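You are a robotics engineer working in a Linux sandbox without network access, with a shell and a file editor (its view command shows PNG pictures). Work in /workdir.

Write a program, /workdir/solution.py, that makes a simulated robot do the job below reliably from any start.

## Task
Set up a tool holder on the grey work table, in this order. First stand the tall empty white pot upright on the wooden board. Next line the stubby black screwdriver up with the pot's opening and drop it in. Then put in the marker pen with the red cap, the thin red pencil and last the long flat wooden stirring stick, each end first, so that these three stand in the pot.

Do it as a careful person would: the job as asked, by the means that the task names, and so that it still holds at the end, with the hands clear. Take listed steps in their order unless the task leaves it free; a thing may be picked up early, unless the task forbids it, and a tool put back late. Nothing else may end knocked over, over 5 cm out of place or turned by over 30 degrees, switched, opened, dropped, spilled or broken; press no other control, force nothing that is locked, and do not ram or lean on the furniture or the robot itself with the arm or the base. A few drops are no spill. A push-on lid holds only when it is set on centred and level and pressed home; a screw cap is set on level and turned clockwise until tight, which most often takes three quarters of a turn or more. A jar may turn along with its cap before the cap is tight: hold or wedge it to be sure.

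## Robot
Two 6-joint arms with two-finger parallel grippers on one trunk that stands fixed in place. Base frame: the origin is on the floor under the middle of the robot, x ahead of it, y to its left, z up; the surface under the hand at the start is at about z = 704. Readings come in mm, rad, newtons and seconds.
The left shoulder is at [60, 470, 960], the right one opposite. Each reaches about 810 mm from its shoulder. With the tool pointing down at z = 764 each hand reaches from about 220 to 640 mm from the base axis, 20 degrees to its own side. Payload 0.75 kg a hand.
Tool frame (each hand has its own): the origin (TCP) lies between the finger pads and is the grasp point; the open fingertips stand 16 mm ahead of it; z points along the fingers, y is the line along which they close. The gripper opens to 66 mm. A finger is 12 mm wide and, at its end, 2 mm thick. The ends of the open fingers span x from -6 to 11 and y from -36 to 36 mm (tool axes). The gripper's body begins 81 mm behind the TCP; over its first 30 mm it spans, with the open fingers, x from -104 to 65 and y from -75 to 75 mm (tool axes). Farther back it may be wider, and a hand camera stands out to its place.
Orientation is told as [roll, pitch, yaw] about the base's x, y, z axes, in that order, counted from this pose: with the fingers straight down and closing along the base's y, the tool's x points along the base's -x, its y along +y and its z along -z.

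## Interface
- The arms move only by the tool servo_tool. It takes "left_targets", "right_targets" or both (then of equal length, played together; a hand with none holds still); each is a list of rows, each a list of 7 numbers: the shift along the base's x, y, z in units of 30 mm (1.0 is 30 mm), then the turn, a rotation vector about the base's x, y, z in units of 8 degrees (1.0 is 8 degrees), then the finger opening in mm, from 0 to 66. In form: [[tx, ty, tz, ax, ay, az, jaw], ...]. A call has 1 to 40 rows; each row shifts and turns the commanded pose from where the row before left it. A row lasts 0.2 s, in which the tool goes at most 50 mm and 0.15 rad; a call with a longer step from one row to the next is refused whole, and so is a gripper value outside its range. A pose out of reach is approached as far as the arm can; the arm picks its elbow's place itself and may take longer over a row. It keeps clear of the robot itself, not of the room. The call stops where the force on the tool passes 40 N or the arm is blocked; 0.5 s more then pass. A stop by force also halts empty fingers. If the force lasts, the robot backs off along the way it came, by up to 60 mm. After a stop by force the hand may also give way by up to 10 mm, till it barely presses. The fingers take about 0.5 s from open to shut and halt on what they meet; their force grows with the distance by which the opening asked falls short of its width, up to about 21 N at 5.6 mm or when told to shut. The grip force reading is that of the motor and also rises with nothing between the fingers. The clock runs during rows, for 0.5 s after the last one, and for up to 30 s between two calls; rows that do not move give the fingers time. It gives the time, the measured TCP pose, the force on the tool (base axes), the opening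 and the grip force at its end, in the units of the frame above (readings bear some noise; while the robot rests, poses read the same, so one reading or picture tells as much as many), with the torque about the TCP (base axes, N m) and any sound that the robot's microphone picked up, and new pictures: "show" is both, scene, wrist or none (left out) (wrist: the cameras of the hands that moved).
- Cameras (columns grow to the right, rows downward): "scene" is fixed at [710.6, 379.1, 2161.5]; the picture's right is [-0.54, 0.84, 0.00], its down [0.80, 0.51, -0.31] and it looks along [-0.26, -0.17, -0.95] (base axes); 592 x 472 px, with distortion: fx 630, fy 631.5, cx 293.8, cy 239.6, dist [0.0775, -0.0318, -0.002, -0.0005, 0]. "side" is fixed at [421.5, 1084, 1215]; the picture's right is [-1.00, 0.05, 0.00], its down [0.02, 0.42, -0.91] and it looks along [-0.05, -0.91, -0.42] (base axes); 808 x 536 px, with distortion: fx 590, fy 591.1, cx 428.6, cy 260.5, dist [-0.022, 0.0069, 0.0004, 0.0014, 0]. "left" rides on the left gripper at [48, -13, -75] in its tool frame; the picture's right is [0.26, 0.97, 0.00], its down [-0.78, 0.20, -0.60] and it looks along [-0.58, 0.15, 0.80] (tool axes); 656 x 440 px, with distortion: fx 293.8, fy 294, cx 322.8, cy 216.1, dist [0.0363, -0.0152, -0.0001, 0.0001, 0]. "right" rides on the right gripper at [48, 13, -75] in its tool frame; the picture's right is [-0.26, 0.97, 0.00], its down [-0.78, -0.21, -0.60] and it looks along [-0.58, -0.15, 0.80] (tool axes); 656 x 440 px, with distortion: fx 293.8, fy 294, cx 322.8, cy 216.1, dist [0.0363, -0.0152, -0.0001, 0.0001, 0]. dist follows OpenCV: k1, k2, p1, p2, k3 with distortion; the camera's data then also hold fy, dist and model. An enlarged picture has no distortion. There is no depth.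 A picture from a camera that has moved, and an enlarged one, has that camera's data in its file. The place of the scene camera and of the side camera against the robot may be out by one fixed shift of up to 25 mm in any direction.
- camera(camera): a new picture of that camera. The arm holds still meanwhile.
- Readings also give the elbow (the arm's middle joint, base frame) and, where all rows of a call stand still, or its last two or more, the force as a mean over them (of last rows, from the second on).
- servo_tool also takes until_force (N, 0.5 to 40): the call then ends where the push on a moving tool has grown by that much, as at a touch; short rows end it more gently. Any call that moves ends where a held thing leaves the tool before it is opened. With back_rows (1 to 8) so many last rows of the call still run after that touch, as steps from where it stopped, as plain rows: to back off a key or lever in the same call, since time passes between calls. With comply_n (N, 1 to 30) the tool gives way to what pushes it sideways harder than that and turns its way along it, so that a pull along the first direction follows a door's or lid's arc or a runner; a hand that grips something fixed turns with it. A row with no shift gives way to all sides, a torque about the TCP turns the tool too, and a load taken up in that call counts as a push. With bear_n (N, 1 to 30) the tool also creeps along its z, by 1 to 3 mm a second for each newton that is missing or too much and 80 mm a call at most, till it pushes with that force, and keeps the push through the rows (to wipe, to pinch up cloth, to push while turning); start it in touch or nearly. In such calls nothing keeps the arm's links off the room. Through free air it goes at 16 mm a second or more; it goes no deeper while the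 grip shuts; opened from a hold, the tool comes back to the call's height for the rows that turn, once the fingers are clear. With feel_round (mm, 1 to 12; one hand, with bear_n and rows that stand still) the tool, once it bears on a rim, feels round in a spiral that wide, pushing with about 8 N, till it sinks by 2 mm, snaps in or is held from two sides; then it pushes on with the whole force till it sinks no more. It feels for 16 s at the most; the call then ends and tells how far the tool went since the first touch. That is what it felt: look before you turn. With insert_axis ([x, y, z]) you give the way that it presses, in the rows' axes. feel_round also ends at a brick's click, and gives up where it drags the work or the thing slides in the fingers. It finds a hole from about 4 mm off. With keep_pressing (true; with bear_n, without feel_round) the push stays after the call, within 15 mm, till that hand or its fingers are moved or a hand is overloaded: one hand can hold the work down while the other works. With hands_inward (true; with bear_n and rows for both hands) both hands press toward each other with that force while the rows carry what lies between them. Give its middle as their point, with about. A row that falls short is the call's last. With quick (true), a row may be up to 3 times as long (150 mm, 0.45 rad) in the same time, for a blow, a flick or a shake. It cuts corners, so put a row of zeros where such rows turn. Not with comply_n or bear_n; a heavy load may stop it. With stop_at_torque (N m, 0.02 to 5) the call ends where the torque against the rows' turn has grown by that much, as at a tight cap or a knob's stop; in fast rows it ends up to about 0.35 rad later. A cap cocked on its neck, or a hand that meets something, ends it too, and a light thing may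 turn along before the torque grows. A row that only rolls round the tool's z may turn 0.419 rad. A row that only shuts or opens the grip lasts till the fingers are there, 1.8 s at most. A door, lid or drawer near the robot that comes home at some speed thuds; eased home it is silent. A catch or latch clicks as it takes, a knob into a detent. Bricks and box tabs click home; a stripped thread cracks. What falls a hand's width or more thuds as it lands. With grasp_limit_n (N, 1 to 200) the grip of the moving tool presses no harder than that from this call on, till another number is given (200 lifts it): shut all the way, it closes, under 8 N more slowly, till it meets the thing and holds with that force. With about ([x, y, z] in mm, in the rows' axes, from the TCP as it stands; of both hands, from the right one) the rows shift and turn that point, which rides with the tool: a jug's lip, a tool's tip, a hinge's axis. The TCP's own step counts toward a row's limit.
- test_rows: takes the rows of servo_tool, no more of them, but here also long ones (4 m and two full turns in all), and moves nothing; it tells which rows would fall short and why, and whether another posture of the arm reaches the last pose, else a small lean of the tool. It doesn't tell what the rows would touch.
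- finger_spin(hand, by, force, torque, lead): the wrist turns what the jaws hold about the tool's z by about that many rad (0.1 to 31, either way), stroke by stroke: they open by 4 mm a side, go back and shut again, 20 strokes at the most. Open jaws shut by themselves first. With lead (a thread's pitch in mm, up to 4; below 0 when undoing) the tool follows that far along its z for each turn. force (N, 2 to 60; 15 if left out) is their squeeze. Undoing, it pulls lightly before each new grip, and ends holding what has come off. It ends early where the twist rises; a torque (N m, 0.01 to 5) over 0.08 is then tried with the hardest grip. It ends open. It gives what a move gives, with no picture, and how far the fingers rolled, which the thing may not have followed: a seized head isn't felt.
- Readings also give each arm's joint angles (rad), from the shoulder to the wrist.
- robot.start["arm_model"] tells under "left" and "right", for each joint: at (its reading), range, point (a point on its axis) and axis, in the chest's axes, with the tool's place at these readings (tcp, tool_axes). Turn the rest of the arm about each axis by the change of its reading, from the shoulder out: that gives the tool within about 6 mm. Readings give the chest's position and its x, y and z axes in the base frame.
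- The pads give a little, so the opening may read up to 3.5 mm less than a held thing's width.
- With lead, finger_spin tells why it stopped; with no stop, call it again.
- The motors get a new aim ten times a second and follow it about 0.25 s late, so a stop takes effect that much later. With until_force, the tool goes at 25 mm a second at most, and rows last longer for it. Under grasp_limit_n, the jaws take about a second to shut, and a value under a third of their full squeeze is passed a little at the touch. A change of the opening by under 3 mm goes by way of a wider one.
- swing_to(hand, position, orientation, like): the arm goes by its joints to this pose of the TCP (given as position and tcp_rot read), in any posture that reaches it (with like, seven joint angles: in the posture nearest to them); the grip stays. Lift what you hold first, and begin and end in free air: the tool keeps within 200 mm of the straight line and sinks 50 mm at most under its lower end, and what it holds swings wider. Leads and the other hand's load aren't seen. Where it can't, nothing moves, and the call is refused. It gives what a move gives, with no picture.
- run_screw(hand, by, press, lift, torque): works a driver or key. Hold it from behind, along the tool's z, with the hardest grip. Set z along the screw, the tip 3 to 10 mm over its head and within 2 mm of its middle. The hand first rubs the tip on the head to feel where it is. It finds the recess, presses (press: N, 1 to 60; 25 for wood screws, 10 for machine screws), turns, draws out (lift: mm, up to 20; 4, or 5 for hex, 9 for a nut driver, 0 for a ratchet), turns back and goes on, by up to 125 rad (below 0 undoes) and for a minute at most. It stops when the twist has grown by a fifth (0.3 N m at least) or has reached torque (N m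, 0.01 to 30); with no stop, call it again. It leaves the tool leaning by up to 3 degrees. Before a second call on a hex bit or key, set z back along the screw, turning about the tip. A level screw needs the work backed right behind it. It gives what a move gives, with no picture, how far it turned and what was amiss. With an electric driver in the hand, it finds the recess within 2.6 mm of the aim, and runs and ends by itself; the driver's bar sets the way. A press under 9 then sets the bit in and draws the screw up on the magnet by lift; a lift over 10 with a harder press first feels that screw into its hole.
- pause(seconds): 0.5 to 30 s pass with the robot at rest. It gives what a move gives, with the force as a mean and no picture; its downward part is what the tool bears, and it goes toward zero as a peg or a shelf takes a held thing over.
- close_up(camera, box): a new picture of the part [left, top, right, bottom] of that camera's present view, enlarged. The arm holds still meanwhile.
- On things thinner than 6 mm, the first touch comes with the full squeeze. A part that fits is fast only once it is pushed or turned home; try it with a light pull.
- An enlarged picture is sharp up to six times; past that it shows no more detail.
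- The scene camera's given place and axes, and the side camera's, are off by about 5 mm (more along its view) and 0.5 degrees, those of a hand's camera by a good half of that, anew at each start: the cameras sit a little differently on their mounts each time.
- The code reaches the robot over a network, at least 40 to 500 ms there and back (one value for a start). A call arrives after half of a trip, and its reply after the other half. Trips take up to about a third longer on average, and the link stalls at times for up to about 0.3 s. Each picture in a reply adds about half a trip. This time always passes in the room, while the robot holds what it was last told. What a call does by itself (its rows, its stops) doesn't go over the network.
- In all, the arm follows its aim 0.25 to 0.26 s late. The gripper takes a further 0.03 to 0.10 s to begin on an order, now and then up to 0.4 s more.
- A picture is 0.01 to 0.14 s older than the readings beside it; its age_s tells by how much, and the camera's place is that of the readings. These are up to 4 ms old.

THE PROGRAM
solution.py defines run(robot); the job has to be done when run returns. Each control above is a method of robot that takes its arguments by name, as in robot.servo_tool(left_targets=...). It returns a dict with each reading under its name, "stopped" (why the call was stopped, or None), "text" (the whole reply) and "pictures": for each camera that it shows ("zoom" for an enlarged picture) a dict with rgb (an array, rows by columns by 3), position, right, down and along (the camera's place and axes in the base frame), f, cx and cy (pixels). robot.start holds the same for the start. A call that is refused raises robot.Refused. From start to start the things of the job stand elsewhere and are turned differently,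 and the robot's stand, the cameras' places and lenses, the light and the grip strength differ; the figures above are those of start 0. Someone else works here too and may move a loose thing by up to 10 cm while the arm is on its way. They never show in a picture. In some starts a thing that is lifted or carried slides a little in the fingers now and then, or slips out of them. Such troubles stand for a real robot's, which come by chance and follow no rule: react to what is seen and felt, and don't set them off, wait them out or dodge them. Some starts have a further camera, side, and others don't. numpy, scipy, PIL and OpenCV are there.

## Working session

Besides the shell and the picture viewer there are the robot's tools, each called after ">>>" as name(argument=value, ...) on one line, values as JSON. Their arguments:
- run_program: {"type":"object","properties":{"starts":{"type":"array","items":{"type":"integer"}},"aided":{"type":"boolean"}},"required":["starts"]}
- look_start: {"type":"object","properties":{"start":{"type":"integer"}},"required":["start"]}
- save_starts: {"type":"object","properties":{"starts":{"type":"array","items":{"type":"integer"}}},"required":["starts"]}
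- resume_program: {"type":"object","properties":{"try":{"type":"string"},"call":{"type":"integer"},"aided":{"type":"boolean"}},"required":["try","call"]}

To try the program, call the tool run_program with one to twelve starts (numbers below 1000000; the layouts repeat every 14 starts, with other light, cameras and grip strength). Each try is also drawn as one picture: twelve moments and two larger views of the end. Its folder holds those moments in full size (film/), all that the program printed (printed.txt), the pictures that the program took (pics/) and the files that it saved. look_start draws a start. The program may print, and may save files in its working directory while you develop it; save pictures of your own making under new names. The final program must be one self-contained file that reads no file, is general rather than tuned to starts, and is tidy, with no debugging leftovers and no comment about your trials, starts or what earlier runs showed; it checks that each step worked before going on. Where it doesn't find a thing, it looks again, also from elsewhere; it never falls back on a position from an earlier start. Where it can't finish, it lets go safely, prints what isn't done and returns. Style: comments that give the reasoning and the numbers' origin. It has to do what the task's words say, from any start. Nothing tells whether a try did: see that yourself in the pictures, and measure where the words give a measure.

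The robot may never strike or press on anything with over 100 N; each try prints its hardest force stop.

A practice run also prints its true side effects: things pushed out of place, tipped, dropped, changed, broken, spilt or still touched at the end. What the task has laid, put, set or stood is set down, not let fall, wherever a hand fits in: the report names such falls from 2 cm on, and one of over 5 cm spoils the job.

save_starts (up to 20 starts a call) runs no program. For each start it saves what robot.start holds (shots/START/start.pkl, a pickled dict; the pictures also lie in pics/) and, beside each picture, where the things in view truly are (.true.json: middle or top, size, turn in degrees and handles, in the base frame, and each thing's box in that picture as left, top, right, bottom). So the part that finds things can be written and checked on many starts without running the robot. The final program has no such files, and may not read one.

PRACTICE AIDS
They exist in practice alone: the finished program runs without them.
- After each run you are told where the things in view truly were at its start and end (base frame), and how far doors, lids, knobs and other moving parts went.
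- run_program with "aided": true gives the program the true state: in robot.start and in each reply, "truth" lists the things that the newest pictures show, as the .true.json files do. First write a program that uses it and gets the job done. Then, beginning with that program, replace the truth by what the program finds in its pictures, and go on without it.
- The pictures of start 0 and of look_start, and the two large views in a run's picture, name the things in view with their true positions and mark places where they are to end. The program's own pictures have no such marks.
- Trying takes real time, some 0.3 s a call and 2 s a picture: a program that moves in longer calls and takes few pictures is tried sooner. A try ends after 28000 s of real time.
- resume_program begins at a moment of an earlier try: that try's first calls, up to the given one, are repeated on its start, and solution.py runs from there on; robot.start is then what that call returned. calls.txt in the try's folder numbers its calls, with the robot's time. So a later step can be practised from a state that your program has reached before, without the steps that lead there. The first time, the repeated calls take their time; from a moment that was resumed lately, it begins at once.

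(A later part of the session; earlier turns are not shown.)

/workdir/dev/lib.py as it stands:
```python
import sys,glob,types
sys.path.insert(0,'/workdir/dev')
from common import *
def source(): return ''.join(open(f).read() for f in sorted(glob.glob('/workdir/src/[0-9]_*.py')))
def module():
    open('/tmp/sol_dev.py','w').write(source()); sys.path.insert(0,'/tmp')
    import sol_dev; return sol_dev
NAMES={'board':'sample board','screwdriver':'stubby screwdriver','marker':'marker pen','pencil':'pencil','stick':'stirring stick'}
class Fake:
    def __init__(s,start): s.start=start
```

```bash
cd /workdir; cat src/5_job.py
```

```text
# --------------------------------------------------------------------------------------- job

SECTIONS = [np.array([450.0, y, TABLE]) for y in (-150, 150, -450, 450)]    # cover the work area
NOTHING = np.zeros((0, 3))
ATTEMPTS = 6
AWKWARD = 3.5           # a plan that costs more has some gap or joint at its very limit
LEAST_SIGHTINGS = 4     # of the board by each arm: six numbers each, for its twelve errors
SCENE_ERROR = 12.0      # a smaller shift in the scene camera's view does not mean that a thing moved
SLACK = 15.0            # of an upward command, this much only takes up the joints' friction

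# Expected sizes of the errors to be calibrated. The task gives 2 to 6 degrees at the hand in all
# and some 3 mm and 0.3 degrees for its camera; the wrist's joints take the largest share.
JOINT_SPREAD = np.array([1.2, 1.0, 1.2, 2.5, 2.0, 1.0]) * DEG
MOUNT_SPREAD = np.array([3.0, 3.0, 3.0, 0.4 * DEG, 0.4 * DEG, 0.4 * DEG])


def fit_arms(sightings, board):
    """Set the arms' errors so that the sightings agree on one board, and return that board."""
    arms = list(dict.fromkeys(arm for arm, *_ in sightings))

    def apply(x):
        for arm, errors in zip(arms, x[3:].reshape(-1, 12)):
            arm.offsets = errors[:6] * JOINT_SPREAD
            arm.camera_error = nudge(errors[6:] * MOUNT_SPREAD)
        return board @ pose(about_z(0.1 * x[2]), [50 * x[0], 50 * x[1], 0])

    def misses(x):
        fitted, pixels = apply(x), []
        for arm, joints, camera, view, edges in sightings:
            view.camera = arm.true_camera(camera, joints)
            pixels.append(edge_misses(view, fitted, edges))
        return pixels

    while all(sum(arm is sighting[0] for sighting in sightings) >= LEAST_SIGHTINGS for arm in arms):
        # The edge points of one picture share its error, so each counts as 4 pixels uncertain.
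        x = least_squares(lambda x: np.r_[np.concatenate(misses(x)) / 4, x],
                          np.zeros(3 + 12 * len(arms)), loss="soft_l1").x
        misfits = [np.percentile(np.abs(pixels), 75) for pixels in misses(x)]
        note('calib',np.array(misfits))
        if max(misfits) < 3:
            return apply(x)
        del sightings[np.argmax(misfits)]
    raise Setback("the views of the board disagree")


class Job:
    def __init__(self, robot):
        self.robot = robot
        self.arms = [Arm(robot, side) for side in ("left", "right")]
        self.room = Room(self.arms)
        self.scene_fix = np.eye(4)      # from the scene camera's given pose to its true one
        self.overview = None
        self.lifted = set()
        self.troubles = Setback, robot.Refused

    # Moving about and looking.

    def travel(self, arm, goal, load=NOTHING):
        """Take one arm to a posture; the other is parked first, so they cannot meet."""
        for other in self.arms:
            if other is not arm and goal is not PARKED:
                self.travel(other, PARKED)
        if np.abs(goal - arm.joints).max() < (0.15 if goal is PARKED else 0.02):
            return
        route = plan_route(arm, self.room, goal, load)
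        for last, waypoint in zip(route, route[1:]):
            if np.abs(waypoint - last).max() > 0.01:
                arm.swing(waypoint)

    def scene_view(self, around=None, reach=230):
        """The scene camera's whole picture, or a close-up that reaches so far round a point."""
        if around is None:
            picture = self.robot.camera(camera="scene")["pictures"]["scene"]
        else:
            whole = self.overview
            half = reach * whole.focal[0] / np.linalg.norm(around - whole.camera[:3, 3])
            middle = np.clip(whole.project(around), half, whole.size - half)
            box = np.r_[middle - half, middle + half].astype(int).tolist()
            picture = self.robot.close_up(camera="scene", box=box)["pictures"]["zoom"]
        solids = [solid for arm in self.arms for solid in arm.solids()]
        return View(picture, self.scene_fix @ camera_pose(picture), solids, self.room.board)

    def hand_view(self, arm):
        picture = self.robot.camera(camera=arm.side)["pictures"][arm.side]
        camera = arm.true_camera(camera_pose(picture), arm.joints - arm.offsets)
        return View(picture, camera, arm.fingers(), self.room.board)

    def look_at(self, target, distance):
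        arm, tool = plan_look(self.arms, self.room, target, distance)
        self.travel(arm, arm.solve(tool))
        return self.hand_view(arm)

    def table_views(self):
        """Ever closer views of the whole work area, for as long as the caller looks on."""
        yield self.overview
        for section in SECTIONS:
            yield self.scene_view(section)
        for section in SECTIONS:
            yield self.look_at(section, 420)

    def take_overview(self):
        for arm in self.arms:
            self.travel(arm, PARKED)
        self.overview = self.scene_view()

    def survey(self):
        """Note where the board, the pot, the loose things and any clutter are now."""
        room = self.room
        self.take_overview()
        for view in self.table_views():
            strength, pot = find_pot(view, room.board, WORK_AREA)
            note('survey pot',strength,pot)
            if strength > 0.6:
                break
        else:
            raise Setback("the pot is not to be seen upright")
        if room.pot is None or np.linalg.norm(pot - room.pot) > SCENE_ERROR:
            room.move_pot(pot)
        self.recheck_board(self.overview, room.pot)
        room.map_table(self.overview)
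        for shape in TOOLS:
            if not room.in_pot(shape):
                score, place = find_lying(shape, [self.overview], room.board, room.on_open_table)
                note('survey',shape.name,score,None if place is None else place[:3,3])
                room.things.pop(shape, None)
                if score > 0.45:
                    room.things[shape] = place
        room.map_table(self.overview)

    def recheck_board(self, view, pot):
        """Note the board's new place if a scene view shows it moved; returns its shift."""
        room, view = self.room, copy(view)
        view.seen = view.seen.copy()
        view.hide([pot + np.vstack([wall_radius(z) * heading(circle(16)) + z * UP
                                    for z in (0, POT_HEIGHT)])])
        score, board = find_lying(BOARD_SHAPE, [view], None, within(room.board[:3, 3], 200))
        note('board check',score,agreement(BOARD_SHAPE, [view], room.board[None]),None if board is None else board[:3,3])
        if score < max(0.4, agreement(BOARD_SHAPE, [view], room.board[None])[0] + 0.2):
            return np.zeros(3)
        shift, room.board = board[:3, 3] - room.board[:3, 3], board
        return shift

    def refind_pot(self, view, reach):
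        """Update the pot's place from a close view of it."""
        room = self.room
        strength, pot = find_pot(view, room.board, room.pot[:2] + [[-reach], [reach]])
        note('refind pot',strength,pot)
        if strength < 0.4:
            raise Setback("the pot is not where it was")
        room.move_pot(pot)

    # The steps.

    def calibrate(self):
        """Learn the errors of both arms and of the scene camera from views of the board."""
        room = self.room
        self.take_overview()
        for view in self.table_views():
            score, rough = find_lying(BOARD_SHAPE, [view], None, in_work_area)
            if score > 0.5:
                break
        else:
            raise Setback("the board is not to be seen")
        room.board = rough
        room.board = fit_arms(sum(map(self.sight_board, self.arms), []), rough)
        note('board',room.board[:3,3],np.degrees(np.arctan2(room.board[1,0],room.board[0,0])))
        self.take_overview()
        view = self.scene_view(room.board[:3, 3])
        score, seen = refind_lying(BOARD_SHAPE, [view], None, rough, 30)
        if score < 0.5 or np.linalg.norm(seen[:3, 3] - rough[:3, 3]) > SCENE_ERROR:
            raise Setback("the board is not where it was")
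        # So small a board tells nothing of the camera's tilt, which is left as given.
        traced, _ = trace_board(view, seen, [15, 15, 15, 0, 0, 0.01])
        self.scene_fix = room.board @ np.linalg.inv(traced) @ self.scene_fix

    def sight_board(self, arm):
        """The board's edges as one arm sees them from several postures, with its plain readings."""
        rough, sightings = self.room.board, []
        arm.offsets, arm.camera_error = np.zeros(6), np.eye(4)
        for posture in plan_calibration(arm, self.room):
            self.travel(arm, posture)
            view = self.hand_view(arm)
            score, seen = refind_lying(BOARD_SHAPE, [view], None, rough, 60)
            if score > 0.3:
                _, edges = trace_board(view, seen, [10, 10, 10, 0.05, 0.05, 0.05])
                if len(edges) > 45:
                    sightings.append((arm, arm.joints, view.camera, view, edges))
        if len(sightings) < LEAST_SIGHTINGS:
            raise Setback("too few views of the board")
        return sightings

    def pot_is_on_board(self):
        return inside_board(self.room.board, self.room.pot) > POT_FLOOR_RADIUS + 3

    def stand_pot(self):
        room = self.room
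        self.survey()
        self.refind_pot(self.look_at(room.pot + POT_HEIGHT * UP, 230), 120)
        if self.pot_is_on_board():
            return
        arm, first, last, target = plan_pot(self.arms, room)
        above = (PINCH_DEPTH + HOVER) * UP
        pinch = shifted(first, room.pot)
        self.travel(arm, arm.solve(shifted(pinch, above)))
        arm.settle(shifted(pinch, above), 5)
        self.refind_pot(self.hand_view(arm), 15)
        pinch = shifted(first, room.pot)
        arm.jaw = 44.0
        arm.settle(shifted(pinch, (PINCH_DEPTH + 10) * UP))
        if arm.lower(pinch) > 12:
            raise Setback("the fingers met the pot's rim")
        arm.set_jaw(0.0)
        if not arm.holding:
            raise Setback("the fingers missed the pot")
        last = last @ np.linalg.inv(pinch) @ arm.tool       # the grip as it has turned out
        pinch = arm.tool
        try:
            target = self.carry_pot(arm, last, target)
        except self.troubles:
            if arm.holding:
                arm.settle(shifted(pinch, CARRY_HEIGHT * UP), 4, 20)
                arm.settle(shifted(pinch, 15 * UP))
                arm.lower(pinch, 4)
            raise
        arm.set_jaw(44.0, 4)
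        room.move_pot(target)
        arm.settle(shifted(arm.tool, above), 20)
        arm.set_jaw(OPEN)
        self.refind_pot(self.look_at(room.pot + POT_HEIGHT * UP, 230), 120)
        if not self.pot_is_on_board():
            raise Setback("the pot does not stand on the board")

    def carry_pot(self, arm, grip, target):
        """Lift the pinched pot over to the board and set it down; returns where."""
        arm.settle(shifted(arm.tool, CARRY_HEIGHT * UP), 6, 8)
        over = (CARRY_HEIGHT - BOARD[2]) * UP
        arm.settle(shifted(grip, target + over), 6, 20)
        if self.recheck_board(self.scene_view(target), target + over).any():
            raise Setback("the board is not where it was")
        arm.settle(shifted(grip, target + 22 * UP))
        note('set down',arm.lower(shifted(grip, target), 4))
        return target

    def locate(self, shape):
        """Find a thing on the table and make sure of it from close by."""
        room = self.room
        for view in self.table_views():
            score, place = find_lying(shape, [view], room.board, room.on_open_table)
            if score > 0.4:
                near = within(place[:3, 3], 110 + shape.length / 2)
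                close = self.look_at(place[:3, 3], 230)
                score, place = find_lying(shape, [close], room.board,
                                          lambda points: near(points) & room.on_open_table(points))
                note('close look',shape.name,score,None if place is None else (place[:3,3],place[:3,0]))
                if score > 0.55:
                    room.things[shape] = place
                    return
        raise Setback(f"the {shape.name} is not to be seen")

    def pick_up(self, grip):
        """Take a last look, pinch the thing and lift it; returns where it lay."""
        room, arm, shape = self.room, grip.arm, grip.shape
        self.grip = grip  # DEV
        place = room.things[shape]
        pinch, _, hover = grip.approach(place)
        self.travel(arm, arm.solve(hover, grip.bend))
        arm.settle(hover, 5)
        score, seen = refind_lying(shape, [self.hand_view(arm)], room.board, place, 0)
        note('low look',score,(np.linalg.inv(place)@seen)[:3,3],(np.linalg.inv(place)@seen)[1,0])
        if score < 0.3:
            raise Setback(f"the {shape.name} is not where it was")
        # From here one end is out of sight, so the place along its length is kept as it was.
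        place = shifted(seen, seen[:3, 0] * (seen[:3, 0] @ (place[:3, 3] - seen[:3, 3])))
        pinch, above, hover = grip.approach(place)
        arm.jaw = shape.width + 2 * JAW_PLAY
        arm.settle(above)
        beyond = 0 if shape.grip_height else 7
        left = arm.lower(pinch, beyond)
        if abs(pinch[2, 1]) > 0.1:      # a leaning hand gets lower once its fingers are closer
            arm.set_jaw(shape.width + 8)
            left = arm.lower(pinch, beyond)
        note('touch',left,(np.linalg.inv(pinch)@arm.tool)[:3,3])
        if left > 8:
            raise Setback(f"the fingers did not get down beside the {shape.name}")
        arm.set_jaw(0.0)
        note('width',arm.opening)
        if abs(arm.opening + 2 - shape.width) > 0.2 * shape.width + 2:      # the pads give 2 mm
            raise Setback(f"the fingers missed the {shape.name}")
        del room.things[shape]
        arm.settle(hover, 12, 8)
        self.hand_view(arm)  # DEV
        return place

    def lay_down(self, grip, place):
        pinch, above, hover = grip.approach(place)
        self.travel(grip.arm, grip.arm.solve(hover, grip.bend), grip.load)
        grip.arm.settle(above, 4)
        grip.arm.lower(pinch, 3)
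        self.let_go()

    def choose_grip(self, shape):
        """A grip on the thing and where to let go; if it lies badly, it is first laid better."""
        self.locate(shape)
        cost, grip, release = plan_grip(self.arms, self.room, shape)
        if cost > AWKWARD:
            better, first_grip, spot = plan_regrip(self.arms, self.room, shape)
            note('REGRIP?',cost,better,None if spot is None else (spot[:3,3],spot[:3,0]))
            if better + 1.5 < cost:
                self.pick_up(first_grip)
                self.lay_down(first_grip, spot)
                self.survey()
                self.locate(shape)
                cost, grip, release = plan_grip(self.arms, self.room, shape)
        if grip is None:
            raise Setback(f"no grip on the {shape.name} is within reach")
        P=release@np.linalg.inv(grip.tool)  # DEV
        note('PLAN',shape.name,grip.arm.side,'cost %.2f'%cost,'end',grip.end,'slant %.0f lean %.0f'%tuple(np.degrees(np.arcsin((self.room.things[shape]@grip.tool)[2,:2]))),'goal',P[:3,3],P[:3,0])
        return grip, release

    def put_in(self, shape):
        room = self.room
        self.survey()
        if not self.pot_is_on_board():
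            self.stand_pot()
        if shape in self.lifted and self.inspect(shape):    # it may have slipped into the pot
            return
        grip, release = self.choose_grip(shape)
        arm, place = grip.arm, self.pick_up(grip)
        self.lifted.add(shape)
        try:
            self.lower_into_pot(grip, release)
        except self.troubles:
            if arm.holding:
                self.lay_down(grip, place)
            raise
        peek(self,arm,'down')  # DEV
        arm.set_jaw(shape.width + 2 * RELEASE_PLAY, 3)
        peek(self,arm,'open')  # DEV
        room.things[shape] = arm.tool @ np.linalg.inv(grip.tool)
        arm.line(shifted(backed_off(arm.tool), SLACK * UP), 6)
        arm.line(shifted(arm.tool, 45 * UP))
        peek(self,arm,'clear')  # DEV
        arm.set_jaw(OPEN)
        if not self.inspect(shape):
            raise Setback(f"the {shape.name} is not to be seen in the pot")

    def lower_into_pot(self, grip, release):
        room, arm = self.room, grip.arm
        hover = grip.over_rim(room, release)
        self.travel(arm, arm.solve(hover, grip.bend), grip.load)
        arm.settle(hover, 5)
        view = self.scene_view(room.pot + POT_HEIGHT * UP)
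        strength, pot = find_pot(view, room.board, room.pot[:2] + [[-120], [120]])
        note('hover pot',strength,pot,room.pot)
        if strength > 0.55 and np.linalg.norm(pot - room.pot) > SCENE_ERROR:
            room.move_pot(pot)
            raise Setback("the pot is not where it was")
        self.hand_view(arm)  # DEV
        arm.settle(shifted(hover, -20 * UP), 3)
        arm.settle(shifted(release, 40 * UP), 3, 7)
        left = arm.lower(release, 0 if grip.shape is SCREWDRIVER else 5)
        note('insert',left,arm.tool[:3,3]-release[:3,3])
        if not arm.holding:
            raise Setback(f"the {grip.shape.name} has slipped out")
        if left > 22:
            arm.settle(hover, 10)
            raise Setback(f"the {grip.shape.name} met something on its way down")

    def inspect(self, newest):
        """Look into the pot and note how its contents stand; tells if the newest is among them."""
        room = self.room
        view = self.look_at(room.pot + POT_HEIGHT * UP, 230)
        self.refind_pot(view, 120)
        for shape in TOOLS[:TOOLS.index(newest) + 1]:
            score, place = find_in_pot(shape, view, room.pot)
            note('in pot',shape.name,score,place[:3,3],place[:3,0])
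            if score > 0.35:
                room.things[shape] = place
            elif shape is newest:
                room.things.pop(shape, None)
        return room.in_pot(newest)

    def let_go(self):
        """Open the fingers gently and take the hand up out of the way."""
        for arm in self.arms:
            if arm.jaw < OPEN:
                arm.set_jaw(max(arm.jaw, min(arm.opening + 2 * RELEASE_PLAY, OPEN)), 3)
                arm.line(shifted(arm.tool, 90 * UP))
                arm.set_jaw(OPEN)


def run(robot):
    job = Job(robot)
    steps = [("calibrating", job.calibrate), ("standing the pot on the board", job.stand_pot)]
    steps += [(f"putting in the {shape.name}", partial(job.put_in, shape)) for shape in TOOLS]
    for index, (name, step) in enumerate(steps):
        for _ in range(4):
            try:
                note('=====',name)
                step()
                break
            except job.troubles as trouble:
                print(f"{name}: {trouble}")
                note(f"!!!!! {name}: {trouble}")
                job.let_go()
        else:
            print("Not done:", "; ".join(name for name, _ in steps[index:]))
            break
    job.take_overview()
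```

```bash
cd /workdir; cat src/3_vision.py; cat dev/harness.py dev/build.sh dev/n.sh dev/ed.py
```

```text
# ------------------------------------------------------------------------------------ vision

def camera_pose(picture):
    axes = np.stack([picture["right"], picture["down"], picture["along"]], -1)
    return pose(Rotation.from_matrix(axes).as_matrix(), np.asarray(picture["position"], float))


def in_work_area(points):
    return np.all((points[..., :2] > WORK_AREA[0]) & (points[..., :2] < WORK_AREA[1]), axis=-1)


class View:
    """An undistorted picture with its camera pose and maps of the colours that matter."""

    def __init__(self, picture, camera, solids=(), board=None):
        self.camera = camera
        self.focal = np.array([picture["f"], picture.get("fy", picture["f"])])
        self.centre = np.array([picture["cx"], picture["cy"]])
        image = np.asarray(picture["rgb"], np.float32)
        self.size = np.array(image.shape[1::-1])
        if picture.get("dist") is not None:
            matrix = np.diag([*self.focal, 1.0])
            matrix[:2, 2] = self.centre
            image = cv2.undistort(image, matrix, np.asarray(picture["dist"], float))
        self.seen = np.pad(np.ones(self.size[::-1] - 12, np.uint8), 6)
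        self.hide(solids)

        # Differences of log channels, taken against the table, do not depend on exposure or
        # colour cast. In these terms the stick has red 0.055 and yellow 0.12, the board 0.12
        # and 0.18, red lacquer 0.6 and 0 (0.15 in glare), and the black handle light -0.8.
        r, g, b = np.moveaxis(np.log(cv2.GaussianBlur(image, (0, 0), 0.7) + 8), -1, 0)
        tones = np.stack([(r + g + b) / 3, r - g, g - b], -1)
        self.light, red, yellow = np.moveaxis(tones - self.table_tone(tones, board), -1, 0)
        self.warmth = red + yellow
        is_red = ramp(red - 0.8 * np.maximum(yellow, 0), 0.06, 0.2)
        wood = (ramp(yellow + red / 2, 0.05, 0.11) * ramp(yellow, 0.5, 0.35) * (1 - is_red)
                * ramp(self.light, -0.9, -0.6))
        self.colours = {
            "red": is_red, "wood": wood, "pale": wood * ramp(red, 0.12, 0.09),
            "dark": ramp(self.light, -0.4, -0.65) * ramp(red, -0.09, -0.04) * ramp(red, 0.3, 0.15),
            "white": ramp(self.warmth, 0.08, 0.03) * ramp(self.light, -0.8, -0.5),
            "table": (np.hypot(red, yellow) < 0.07) * ramp(self.light, -0.6, -0.4)}

    def table_tone(self, tones, board):
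        """The commonest tone among the brighter pixels that fall on the bare work area."""
        pixels = grid(np.arange(0, self.size[0], 4), np.arange(0, self.size[1], 4))
        u, v = pixels.astype(int).T
        ground = self.on_plane(pixels, TABLE)
        bare = in_work_area(ground) & (self.seen[v, u] > 0)
        if board is not None:
            bare &= inside_board(board, ground) < -30
        samples = tones[v, u][bare if bare.sum() > 200 else self.seen[v, u] > 0]
        samples = samples[samples[:, 0] > np.percentile(samples[:, 0], 80) - 0.4]
        trials = samples[::len(samples) // 100 + 1, None, 1:]
        alike = np.linalg.norm(samples[:, 1:] - trials, axis=-1) < 0.035
        return np.median(samples[alike[alike.sum(axis=1).argmax()]], axis=0)

    def hide(self, solids):
        """Mark what lies behind these convex solids as unseen, with 2 mm to spare."""
        spare = 2 * np.vstack([np.eye(3), -np.eye(3)])
        for corners in solids:
            points = (corners[:, None] + spare).reshape(-1, 3)
            points = points[(points - self.camera[:3, 3]) @ self.camera[:3, 2] > 8]
            if len(points) > 2:
                hull = cv2.convexHull(self.project(points).astype(np.int32))
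                cv2.fillConvexPoly(self.seen, hull, 0)

    def project(self, points):
        local = (points - self.camera[:3, 3]) @ self.camera[:3, :3]
        return local[..., :2] / np.maximum(local[..., 2:], 1.0) * self.focal + self.centre

    def on_plane(self, pixels, height):
        rays = np.c_[(pixels - self.centre) / self.focal, np.ones(len(pixels))]
        rays = rays @ self.camera[:3, :3].T
        return self.camera[:3, 3] + rays * (height - self.camera[2, 3]) / rays[:, 2:].clip(max=-1e-3)

    @staticmethod
    def sample(image, pixels, order=1):
        return map_coordinates(image, [pixels[..., 1], pixels[..., 0]], np.float32, order=order)

    def plan_view(self, image, height, area, cell):
        """The image laid on a level plane (rows along x), and where it was seen."""
        axes = [np.arange(low, high, cell) for low, high in area.T]
        pixels = self.project(grid(*axes, [height])).reshape(len(axes[0]), len(axes[1]), 2)
        return self.sample(image, pixels), self.sample(self.seen, pixels, 0)


def agreement(shape, views, poses):
    """How well each pose explains the pictures: 1 at best, 0 if hidden, below 0 if absent."""
    total = np.zeros(len(poses))
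    for view in views:
        middle, axis, across = poses[:, :3, 3], poses[:, :3, 0], poses[:, :3, 1]
        if shape is not BOARD_SHAPE:        # a round thing shows its width square to the sight line
            across = unit(np.cross(axis, middle - view.camera[:3, 3]))
        for colour, weight, spots in shape.marks:
            pixels = view.project(middle[:, None] + spots @ np.stack([axis, across], 1))
            value = view.sample(view.colours[colour], pixels)
            if weight > 0:                  # a miss counts half, since glare can bleach a colour
                value = 1.5 * value - 0.5
            total += weight * (value * view.sample(view.seen, pixels, 0)).mean(axis=1)
    return total / len(views)


def best_fit(shape, views, trials, to_pose):
    """Refine the most promising of the trials (x, y, angle); returns agreement and pose."""
    def rate(parameters):
        return agreement(shape, views, to_pose(parameters))

    if not len(trials):
        return -1.0, None
    scores = np.concatenate([rate(part) for part in np.array_split(trials, len(trials) // 8000 + 1)])
    noise, results = np.random.default_rng(0), []
    for _ in range(4):
        guess = trials[scores.argmax()]
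        scores[np.all(np.abs(trials - guess) < [25, 25, 0.5], axis=1)] = -np.inf
        for spread in (1.0, 0.7, 0.5, 0.35, 0.25, 0.15):
            cloud = guess + spread * noise.normal(size=(150, 3)) * [5, 5, 4 * DEG]
            guess = cloud[np.argsort(-rate(cloud))[:15]].mean(axis=0)
        results.append((rate(guess[None])[0], to_pose(guess[None])[0]))
    return max(results, key=lambda result: result[0])


def lying(shape, board, lift=0.0):
    """Turns (x, y, azimuth) into the pose of the thing lying on the table or the board."""
    def to_pose(p):
        height = support_height(board, p) + lift + shape.height / 2
        return along(np.c_[p[:, :2], height], heading(p[:, 2]))
    return to_pose


def find_lying(shape, views, board, allowed):
    """Best place of a lying thing among the allowed ones, tried from all spots of its colour."""
    colour, key_x = shape.key
    spots = np.vstack([view.on_plane(
        np.argwhere((view.colours[colour] > 0.6) & (view.seen > 0))[:, ::-1], TABLE + shape.height)
        for view in views])
    cell = np.clip(shape.width / 3, 4, 14)
    spots = np.unique(np.round(spots[allowed(spots), :2] / cell), axis=0) * cell
    index, azimuth = grid(np.arange(len(spots)), circle(72)).T
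    trials = np.c_[spots[index.astype(int)] - key_x * heading(azimuth)[:, :2], azimuth]
    return best_fit(shape, views, trials, lying(shape, board))


def refind_lying(shape, views, board, place, reach):
    """Best place of a lying thing that is turned much as at `place` and within reach of it."""
    shifts = np.arange(-reach, reach + 1, 6)
    trials = grid(shifts, shifts, [0]) + [*place[:2, 3], np.arctan2(place[1, 0], place[0, 0])]
    return best_fit(shape, views, trials, lying(shape, board))


def find_in_pot(shape, view, pot):
    """Best place of a thing within the pot: leaning on its wall or, if it fits, lying flat."""
    feet = grid(np.arange(-48, 49, 6), np.arange(-48, 49, 6), [POT_FLOOR])
    feet = feet[np.hypot(feet[:, 0], feet[:, 1]) < 49]
    # The floor lies in deep shade, so black is told from the floor's own brightness.
    view = copy(view)
    black, floor = np.percentile(view.sample(view.light, view.project(pot + feet)), [12, 65])
    view.colours = dict(view.colours, dark=ramp(view.light, floor, min(black, floor - 0.3)))
    shape = replace(shape, marks=shape.standing_marks or shape.marks)

    def leaning(end):
        return lambda p: standing(shape, pot, p[:, :2], p[:, 2],
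                                  lean_angle(shape, p[:, :2], p[:, 2]), end)

    index, azimuth = grid(np.arange(len(feet)), circle(90)).T
    trials = np.c_[feet[index.astype(int), :2], azimuth]
    fits = [best_fit(shape, [view], trials, leaning(end)) for end in (1, -1)]
    if shape.length < 2 * POT_FLOOR_RADIUS:
        fits = [(score - 0.2, place) for score, place in fits]      # lying is far more likely
        flat = trials[np.hypot(trials[:, 0], trials[:, 1]) < 16] + [*pot[:2], 0]
        fits.append(best_fit(shape, [view], flat, lying(shape, None, pot[2] - TABLE + POT_FLOOR)))
    return max(fits, key=lambda fit: fit[0])


def find_pot(view, board, area):
    """The pot's rim is a thin bright ring of known size; returns its strength and the pot's foot.

    The strength is the share of the ring's visible part that stands out by 5 % or more from its
    surroundings. The pot may stand on the table or on the board, so both heights are tried, and
    three radii allow for an error in the camera's height.
    """
    area, margin = np.round(area), int(POT_RIM_RADIUS) + 8
    steps = np.arange(-margin, margin + 1)
    middles = grid(*[np.arange(low, high) for low, high in area.T])
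    found = []
    for height in (TABLE, TABLE + BOARD[2]):
        light, seen = view.plan_view(view.light, height + POT_HEIGHT, area + [[-margin], [margin]], 1)
        seen = cv2.erode(seen, np.ones((7, 7)))
        ridge = np.clip((light - cv2.GaussianBlur(light, (0, 0), 3.5)) / 0.05, -1, 1) * (light > -0.4)
        supported = support_height(board, middles) == height
        for radius in POT_RIM_RADIUS + np.array([-1.5, 0, 1.5]):
            ring = np.exp(-(np.hypot(steps, steps[:, None]) - radius) ** 2)
            total, share = (cv2.filter2D(image, -1, ring / ring.sum())[margin:-margin, margin:-margin]
                            for image in (ridge * seen, seen))
            strength = (total / share.clip(0.5)).ravel() * supported
            found.append((strength.max(), np.r_[middles[strength.argmax()], height]))
    return max(found, key=lambda pot: pot[0])


def board_edges(view, board, reach):
    """Points of the board's outline (own frame), the pixels where they show, and edge normals."""
    t, found = np.linspace(-0.9, 0.9, 30)[:, None], []
    for normal in np.array([[1, 0, 0], [-1, 0, 0], [0, 1, 0], [0, -1, 0]]):
        points = (normal + t * np.cross(UP, normal)) * BOARD / 2
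        outward = board[:3, :3] @ normal
        # Where the camera sees a side face, the outline is that face's lower edge.
        sees_side = outward @ (view.camera[:3, 3] - transform(board, points)[0]) > 0
        points[:, 2] = -BOARD[2] / 2 if sees_side else BOARD[2] / 2
        world = transform(board, points)
        pixels = view.project(world)
        tangent = unit(pixels[-1] - pixels[0])
        across = np.array([-tangent[1], tangent[0]])
        across *= np.sign(across @ (view.project(world[0] + outward) - pixels[0]))
        scan = pixels[:, None] + np.arange(-reach, reach + 0.1, 0.2)[:, None] * across
        drop = (view.sample(view.warmth, scan - 1.5 * across)
                - view.sample(view.warmth, scan + 1.5 * across))
        edge = scan[np.arange(len(scan)), drop.argmax(axis=1)]
        good = ((view.sample(view.seen, scan, 0).min(axis=1) > 0) & (drop.max(axis=1) > 0.06)
                & (view.sample(view.colours["wood"], edge - 4 * across) > 0.5))
        found.append(np.c_[points, edge, np.tile(across, (len(edge), 1))][good])
    return np.vstack(found)


def edge_misses(view, board, edges):
    pixels = view.project(transform(board, edges[:, :3]))
    return np.sum((pixels - edges[:, 3:5]) * edges[:, 5:], axis=1)


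def nudge(six):
    """A small change of pose: three shifts, then a rotation vector."""
    return pose(turn(six[3:]), six[:3])


def trace_board(view, board, spread):
    """Fit the board's outline, starting from a rough pose; returns the pose and the edge points.

    All six freedoms are fitted, since the camera may be off as well. The pose changes about
    the camera, by about `spread` (three mm, three rad) at the most.
    """
    change, edges = np.zeros(6), np.zeros((0, 7))

    def moved(x):
        return view.camera @ nudge(x * spread) @ np.linalg.inv(view.camera) @ board

    for reach in (12, 6, 3):
        edges = board_edges(view, moved(change), reach * np.clip(0.4 * view.focal[0] / np.linalg.norm(
            view.camera[:3, 3] - board[:3, 3]) + 0.5, 0.6, 1.0))
        if len(edges) < 25:
            break
        change = least_squares(lambda x: np.r_[edge_misses(view, moved(x), edges), x], change,
                               loss="cauchy", f_scale=reach / 4).x
    return moved(change), edges


# ---- development harness (not part of the final program)
import pickle as _pickle, builtins as _builtins, traceback as _traceback
_LOG=[]; _NOTES=open('notes.txt','w')
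np.set_printoptions(precision=2,suppress=True,linewidth=170)
def note(*a): print(*a,file=_NOTES,flush=True)
def _push(h,r):
    a=copy([a for a in _JOB[-1].arms if a.side==h][0]); a.reading=r; return a.push
def _short(t): return '%s %s y%s t%s %s;'%(t['name'].split()[-1][:5],np.array(t['centre']).astype(int),t.get('yaw'),t.get('tilt'),np.array(t.get('foot_top_z',[])).astype(int))
def peek(job,arm,tag):
    job.hand_view(arm)
    note('PEEK',tag,*[_short(t) for t in _LOG[-1][2].get('truth') or [] if 'board' not in t['name'] and 'centre' in t and np.hypot(*(t['centre'][:2]-job.room.pot[:2]))<110])
class _Proxy:
    def __init__(s,r):
        s._r=r; s.Refused=r.Refused; s.start={k:v for k,v in r.start.items() if k!='truth'}; _LOG.append(('start',{},r.start))
    def __getattr__(s,n):
        def call(**k):
            try: r=getattr(s._r,n)(**k)
            except s._r.Refused as e:
                _LOG.append((n,k,{'refused':str(e)})); note('#%d'%(len(_LOG)-1),n,'REFUSED',e,np.array(k.get('like',[]))); raise
            _LOG.append((n,k,r))
            h=k.get('hand') or ('left' if 'left_targets' in k else 'right' if 'right_targets' in k else None)
            if h: note('  #%d'%(len(_LOG)-1),n,h[0],len(k.get(h+'_targets',[])),'t%.1f'%r['t'],np.array(r[h+'_position']).round(0),np.delete(r[h+'_joint angles'],2),'F',np.array(r[h+'_ft_force']).round(0),'P%.1f'%_push(h,r),'w',r[h+'_gripper_width'],(r['stopped'] or '').replace('; the commanded pose now lies on the row\'s line, as far along as the tool got','').replace('the force on the tool changed by as much as was asked','TOUCH'),'OUTOFREACH' if 'out of reach' in r['text'] else '')
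            else: note('  #%d'%(len(_LOG)-1),n,k)
            return {a:b for a,b in r.items() if a!='truth'}
        return call
_VIEWS=[]; _init=View.__init__; _JOB=[]; _jinit=Job.__init__
def _job_init(s,r): _jinit(s,r); _JOB.append(s)
Job.__init__=_job_init
def _view_init(s,picture,camera,solids=(),board=None):
    import sys; _init(s,picture,camera,solids,board); f=sys._getframe(2); stack=[]
    while f and f.f_code.co_name!='run': stack.append(f.f_code.co_name); f=f.f_back
    r=_JOB[-1].room
    _VIEWS.append(dict(call=len(_LOG)-1,picture=picture,camera=camera,solids=solids,board=board,stack=stack,pot=r.pot,things={k.name:v for k,v in r.things.items()},truth=_LOG[-1][2].get('truth'),offsets=[a.offsets for a in _JOB[-1].arms]))
    g=getattr(_JOB[-1],'grip',None); tr=_LOG[-1][2].get('truth') or []
    for t in tr:
        if g is not None and g.arm.jaw==0 and g.shape.name in t['name']:
            P=g.arm.tool@np.linalg.inv(g.tool); R=g.arm.tool[:3,:3]
            note('HELD',t['name'],'middle off (tool axes)',(np.array(t['centre'])-P[:3,3])@R,'tilt',t.get('tilt'),'expected %.0f'%np.degrees(np.arcsin(abs(P[2,0]))),'z',t.get('foot_top_z'))
        if 'inspect' in stack and any(k.name in t['name'] for k in TOOLS) and np.hypot(*(t['centre'][:2]-r.pot[:2]))<90 or t['name']=='mixing pot' and ('inspect' in stack or 'carry_pot' in stack):
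            note('TRUE',t['name'],t['centre'],'yaw',t.get('yaw'),'tilt',t.get('tilt'),t.get('foot_top_z'))
View.__init__=_view_init
_STATES=[]; _RESUME=None
def _wrap(name):
    f=getattr(Job,name)
    def g(s,*a):
        global _RESUME
        key=a[0].name if a else name
        if _RESUME:
            if _RESUME['key']!=key: return
            st,_RESUME=_RESUME,None
            for arm,(o,c,m) in zip(s.arms,st['arms']): arm.offsets,arm.camera_error,arm.camera_mount=o,c,m
            by={t.name:t for t in TOOLS}
            s.scene_fix=st['fix']; s.room.board=st['board']; s.room.pot=st['pot']; s.room.things={by[k]:v for k,v in st['things'].items()}; s.lifted={by[k] for k in st['lifted']}
        _STATES.append(dict(key=key,call=sum('refused' not in r for _,_,r in _LOG)-1,arms=[(x.offsets,x.camera_error,x.camera_mount) for x in s.arms],fix=s.scene_fix,board=s.room.board,pot=s.room.pot,things={k.name:v for k,v in s.room.things.items()},lifted=[k.name for k in s.lifted]))
        note('STATE',len(_STATES)-1,key,'call',_STATES[-1]['call'])
        return f(s,*a)
    setattr(Job,name,g)
for _n in ('calibrate','stand_pot','put_in'): _wrap(_n)
_run=run
def run(robot):
    try: _run(_Proxy(robot))
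    except Exception: note(_traceback.format_exc()); raise
    finally:
        _pickle.dump(_STATES,open('states.pkl','wb'))
        for v in _VIEWS: v['picture']=dict(v['picture'],rgb=cv2.imencode('.jpg',np.asarray(v['picture']['rgb'])[:,:,::-1],[cv2.IMWRITE_JPEG_QUALITY,96,cv2.IMWRITE_JPEG_SAMPLING_FACTOR,cv2.IMWRITE_JPEG_SAMPLING_FACTOR_444])[1])
        _pickle.dump(([(n,k,{a:b for a,b in r.items() if a!='pictures'}) for n,k,r in _LOG],_VIEWS),open('log.pkl','wb'))
cd /workdir; cat src/[0-9]_*.py dev/harness.py > solution.py; python3 -c "import ast;ast.parse(open('/workdir/solution.py').read())"
# n.sh run from-pattern [lines]
cut -c1-${W:-165} /workdir/runs/$1/notes.txt | grep -v "swing_to [lr] 0" | grep -v "camera {" | grep -v "^survey" | grep -v "^board check" | sed 's/servo_tool //; s/  */ /g' | awk "/$2/{p=1} p" | head -${3:-60}
def sub(f,a,b):
    s=open(f).read(); assert s.count(a)==1,(f,a,s.count(a)); open(f,'w').write(s.replace(a,b))
def between(f,a,b,new):
    s=open(f).read(); i=s.index(a); j=s.index(b,i) if b else len(s); open(f,'w').write(s[:i]+new+s[j:])
B,A,V,P,J=['/workdir/src/'+n for n in('1_base.py','2_arm.py','3_vision.py','4_plan.py','5_job.py')]
```

```bash
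cd /workdir; cat dev/tplan.py dev/tinpot.py dev/views.py dev/track.py; ls runs; ls runs/011* | head -40
```

```text
import sys; sys.path.insert(0,'/workdir/dev')
from lib import *; import time
S=module()
def truth_room(d,T):
    arms=[S.Arm(Fake(d),h) for h in('left','right')]; room=S.Room(arms)
    t=T['sample board']; room.board=S.along(np.array(t['centre'],float),S.heading(np.radians(t['yaw'])))
    room.pot=np.r_[T['mixing pot']['centre'][:2],704.]
    for sh in S.TOOLS:
        t=T[NAMES[sh.name]]; room.things[sh]=S.along(np.r_[t['centre'][:2],704+sh.height/2],S.heading(np.radians(t['yaw'])))
    p=d['pictures']['scene']; room.map_table(S.View(p,S.camera_pose(p),[s for a in arms for s in a.solids()],room.board))
    return arms,room
def play(arms,room):
    for sh in S.TOOLS:
        t0=time.time()
        c,g,rel=S.plan_grip(arms,room,sh)
        if c>3.5:
            c2,g2,spot=S.plan_regrip(arms,room,sh)
            print('   regrip? %.1f %.1f'%(c,c2),room.things[sh][:2,3],room.things[sh][:2,0],None if spot is None else (spot[:2,3],spot[:2,0]))
            if c2+1.5<c: room.things[sh]=spot; c,g,rel=S.plan_grip(arms,room,sh)
        if g is None: print('   !!!',sh.name); del room.things[sh]; continue
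        pick=room.things[sh]@g.tool; P=rel@np.linalg.inv(g.tool)
        hand=g.arm.hand_points(sh.width+12,11); cs,rs=sh.spheres()
        print('  ',sh.name[:3],g.arm.side[0],'c%.2f'%c,'slant %.0f'%np.degrees(np.arcsin(pick[2,0])),'cl %.0f'%room.clearance(S.transform(pick,g.arm.hand_points(sh.width+26,11)),sh),g.arm.solve(pick),g.arm.solve(rel),'tilt %.0f'%np.degrees(np.arccos(abs(P[2,0]))),'az %.0f'%np.degrees(np.arctan2(P[1,0]*P[2,0],P[0,0]*P[2,0])),'z %.0f'%(P[2,3]-room.pot[2]),'gap %.0f'%room.clearance(S.transform(rel,hand),sh),'foot %.0f'%(room.from_things(S.transform(P,cs),sh)-rs).min(),'%.1fs'%(time.time()-t0))
        if sh is S.SCREWDRIVER: P=S.along(room.pot+[0,0,20],S.unit(P[:3,0]*[1,1,0]))
        room.things[sh]=P
if __name__=='__main__':
  for s in map(int,sys.argv[1:]):
    d,T=load(s); arms,room=truth_room(d,T); t0=time.time()
    for a in arms: S.plan_calibration(a,room)
    arm,f,l,tg=S.plan_pot(arms,room)
    print(s,'pot',arm.side,tg,arm.solve(S.shifted(f,room.pot)),arm.solve(S.shifted(l,tg)),'off %.0f'%np.linalg.norm(tg[:2]-room.board[:2,3]),'%.1fs'%(time.time()-t0))
    room.pot=tg; play(arms,room)
import sys,time; sys.path.insert(0,'/workdir/dev')
from views import *
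ims=[];L=[]
for r in sum([runs(p) for p in sys.argv[1:]],[]):
    for v in views(r,lambda v:'inspect' in v['stack']):
        if 'mixing pot' not in v['T']: continue
        view=mk(v); c=np.array(v['T']['mixing pot']['centre'],float); t0=time.time()
        s,pot=S.find_pot(view,v['board'],c[:2]+np.array([[-20],[20]])); off=np.r_[pot[:2]-c[:2],0]
        im,pr=crop(v,view,c+[0,0,50],110); out=''
        for sh in S.TOOLS:
            sc,P=S.find_in_pot(sh,view,pot); t=v['T'].get(NAMES[sh.name]); there=t is not None and np.hypot(*(t['centre']-c)[:2])<70
            if there:
                e=P[:3,3]-off-t['centre']; dy=(np.degrees(np.arctan2(P[1,0],P[0,0]))-t['yaw']+180)%360-180
                if sh is S.STICK: dy=(dy+90)%180-90
                out+=' | %.2f %3.0f %3.0f %3.0f y%4.0f'%(sc,*e,dy)
                a,b=pr(S.transform(P,np.array([[-.5,0,0],[.5,0,0]])*sh.length)); cv2.arrowedLine(im,tuple(map(int,a)),tuple(map(int,b)),(0,255,0),1,cv2.LINE_AA)
            else: out+=' | (%5.2f)               '%sc
        print(r[:11].ljust(11),v['call'],out,'%.1fs'%(time.time()-t0)); ims.append(im); L.append(r+' #%d'%v['call'])
mont(ims,'/tmp/m.png',6,260,260,L)
import sys,pickle,glob; sys.path.insert(0,'/workdir/dev')
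from lib import *
S=module()
def views(run,pred):
    log,V=pickle.load(open('/workdir/runs/%s/log.pkl'%run,'rb'))
    for v in V:
        if pred(v):
            v['picture']['rgb']=cv2.imdecode(v['picture']['rgb'],1)[:,:,::-1]; v['run']=run
            v['T']={t['name']:t for t in v['truth'] or []}
            yield v
def mk(v): return S.View(v['picture'],v['camera'],v['solids'],v['board'])
def undist(v):
    p=v['picture']; im=p['rgb'][:,:,::-1].copy()
    if p.get('dist') is not None: im=cv2.undistort(im,np.array([[p['f'],0,p['cx']],[0,p.get('fy',p['f']),p['cy']],[0,0,1]]),np.array(p['dist'],float))
    return im
def crop(v,view,centre,half,k=2):
    im=undist(v); c=view.project(np.array(centre,float))
    M=np.array([[k,0,k*(half-c[0])],[0,k,k*(half-c[1])]],float)
    return cv2.warpAffine(im,M,(2*half*k,2*half*k),flags=cv2.INTER_CUBIC),(lambda P:(view.project(np.asarray(P,float))*k+M[:,2]).astype(np.int32))
def runs(pat): return sorted(f.split('/')[-2] for f in glob.glob('/workdir/runs/%s/log.pkl'%pat))
import sys,pickle,numpy as np
log,V=pickle.load(open('/workdir/runs/%s/log.pkl'%sys.argv[1],'rb')); last={}
st={v['call']:v['stack'] for v in V}
for i,(n,k,r) in enumerate(log):
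    if i not in st or i<int(sys.argv[2]): continue
    out=[]
    for t in r.get('truth') or []:
        if 'centre' not in t or 'lifter' in t['name']: continue
        key=(tuple(int(x) for x in t['centre']),t.get('yaw'),t.get('tilt'))
        if last.get(t['name'])!=key: out.append('%s %s'%(t['name'].split()[-1],key)); last[t['name']]=key
    print(i,k.get('camera'),'/'.join(st[i][:2]),'pen seen' if any('marker' in t['name'] for t in r.get('truth') or []) else '',*out)
002_start3
003_start11
003_start13
003_start3
003_start9
004_start3
005_start3
006_start1
006_start3
007_start1
008_start15
009_start0
009_start15
009_start6
009_start9
010_start0
010_start15
010_start6
010_start9
011_start0
011_start15
011_start6
011_start9
012_start0
runs/011_start0:
calls.txt
film
film.png
log.pkl
notes.txt
pics
printed.txt
solution.py
states.pkl

runs/011_start15:
calls.txt
film
film.png
log.pkl
notes.txt
pics
printed.txt
solution.py
states.pkl

runs/011_start6:
calls.txt
film
film.png
log.pkl
notes.txt
pics
printed.txt
solution.py
states.pkl

runs/011_start9:
calls.txt
film
film.png
log.pkl
notes.txt
pics
```

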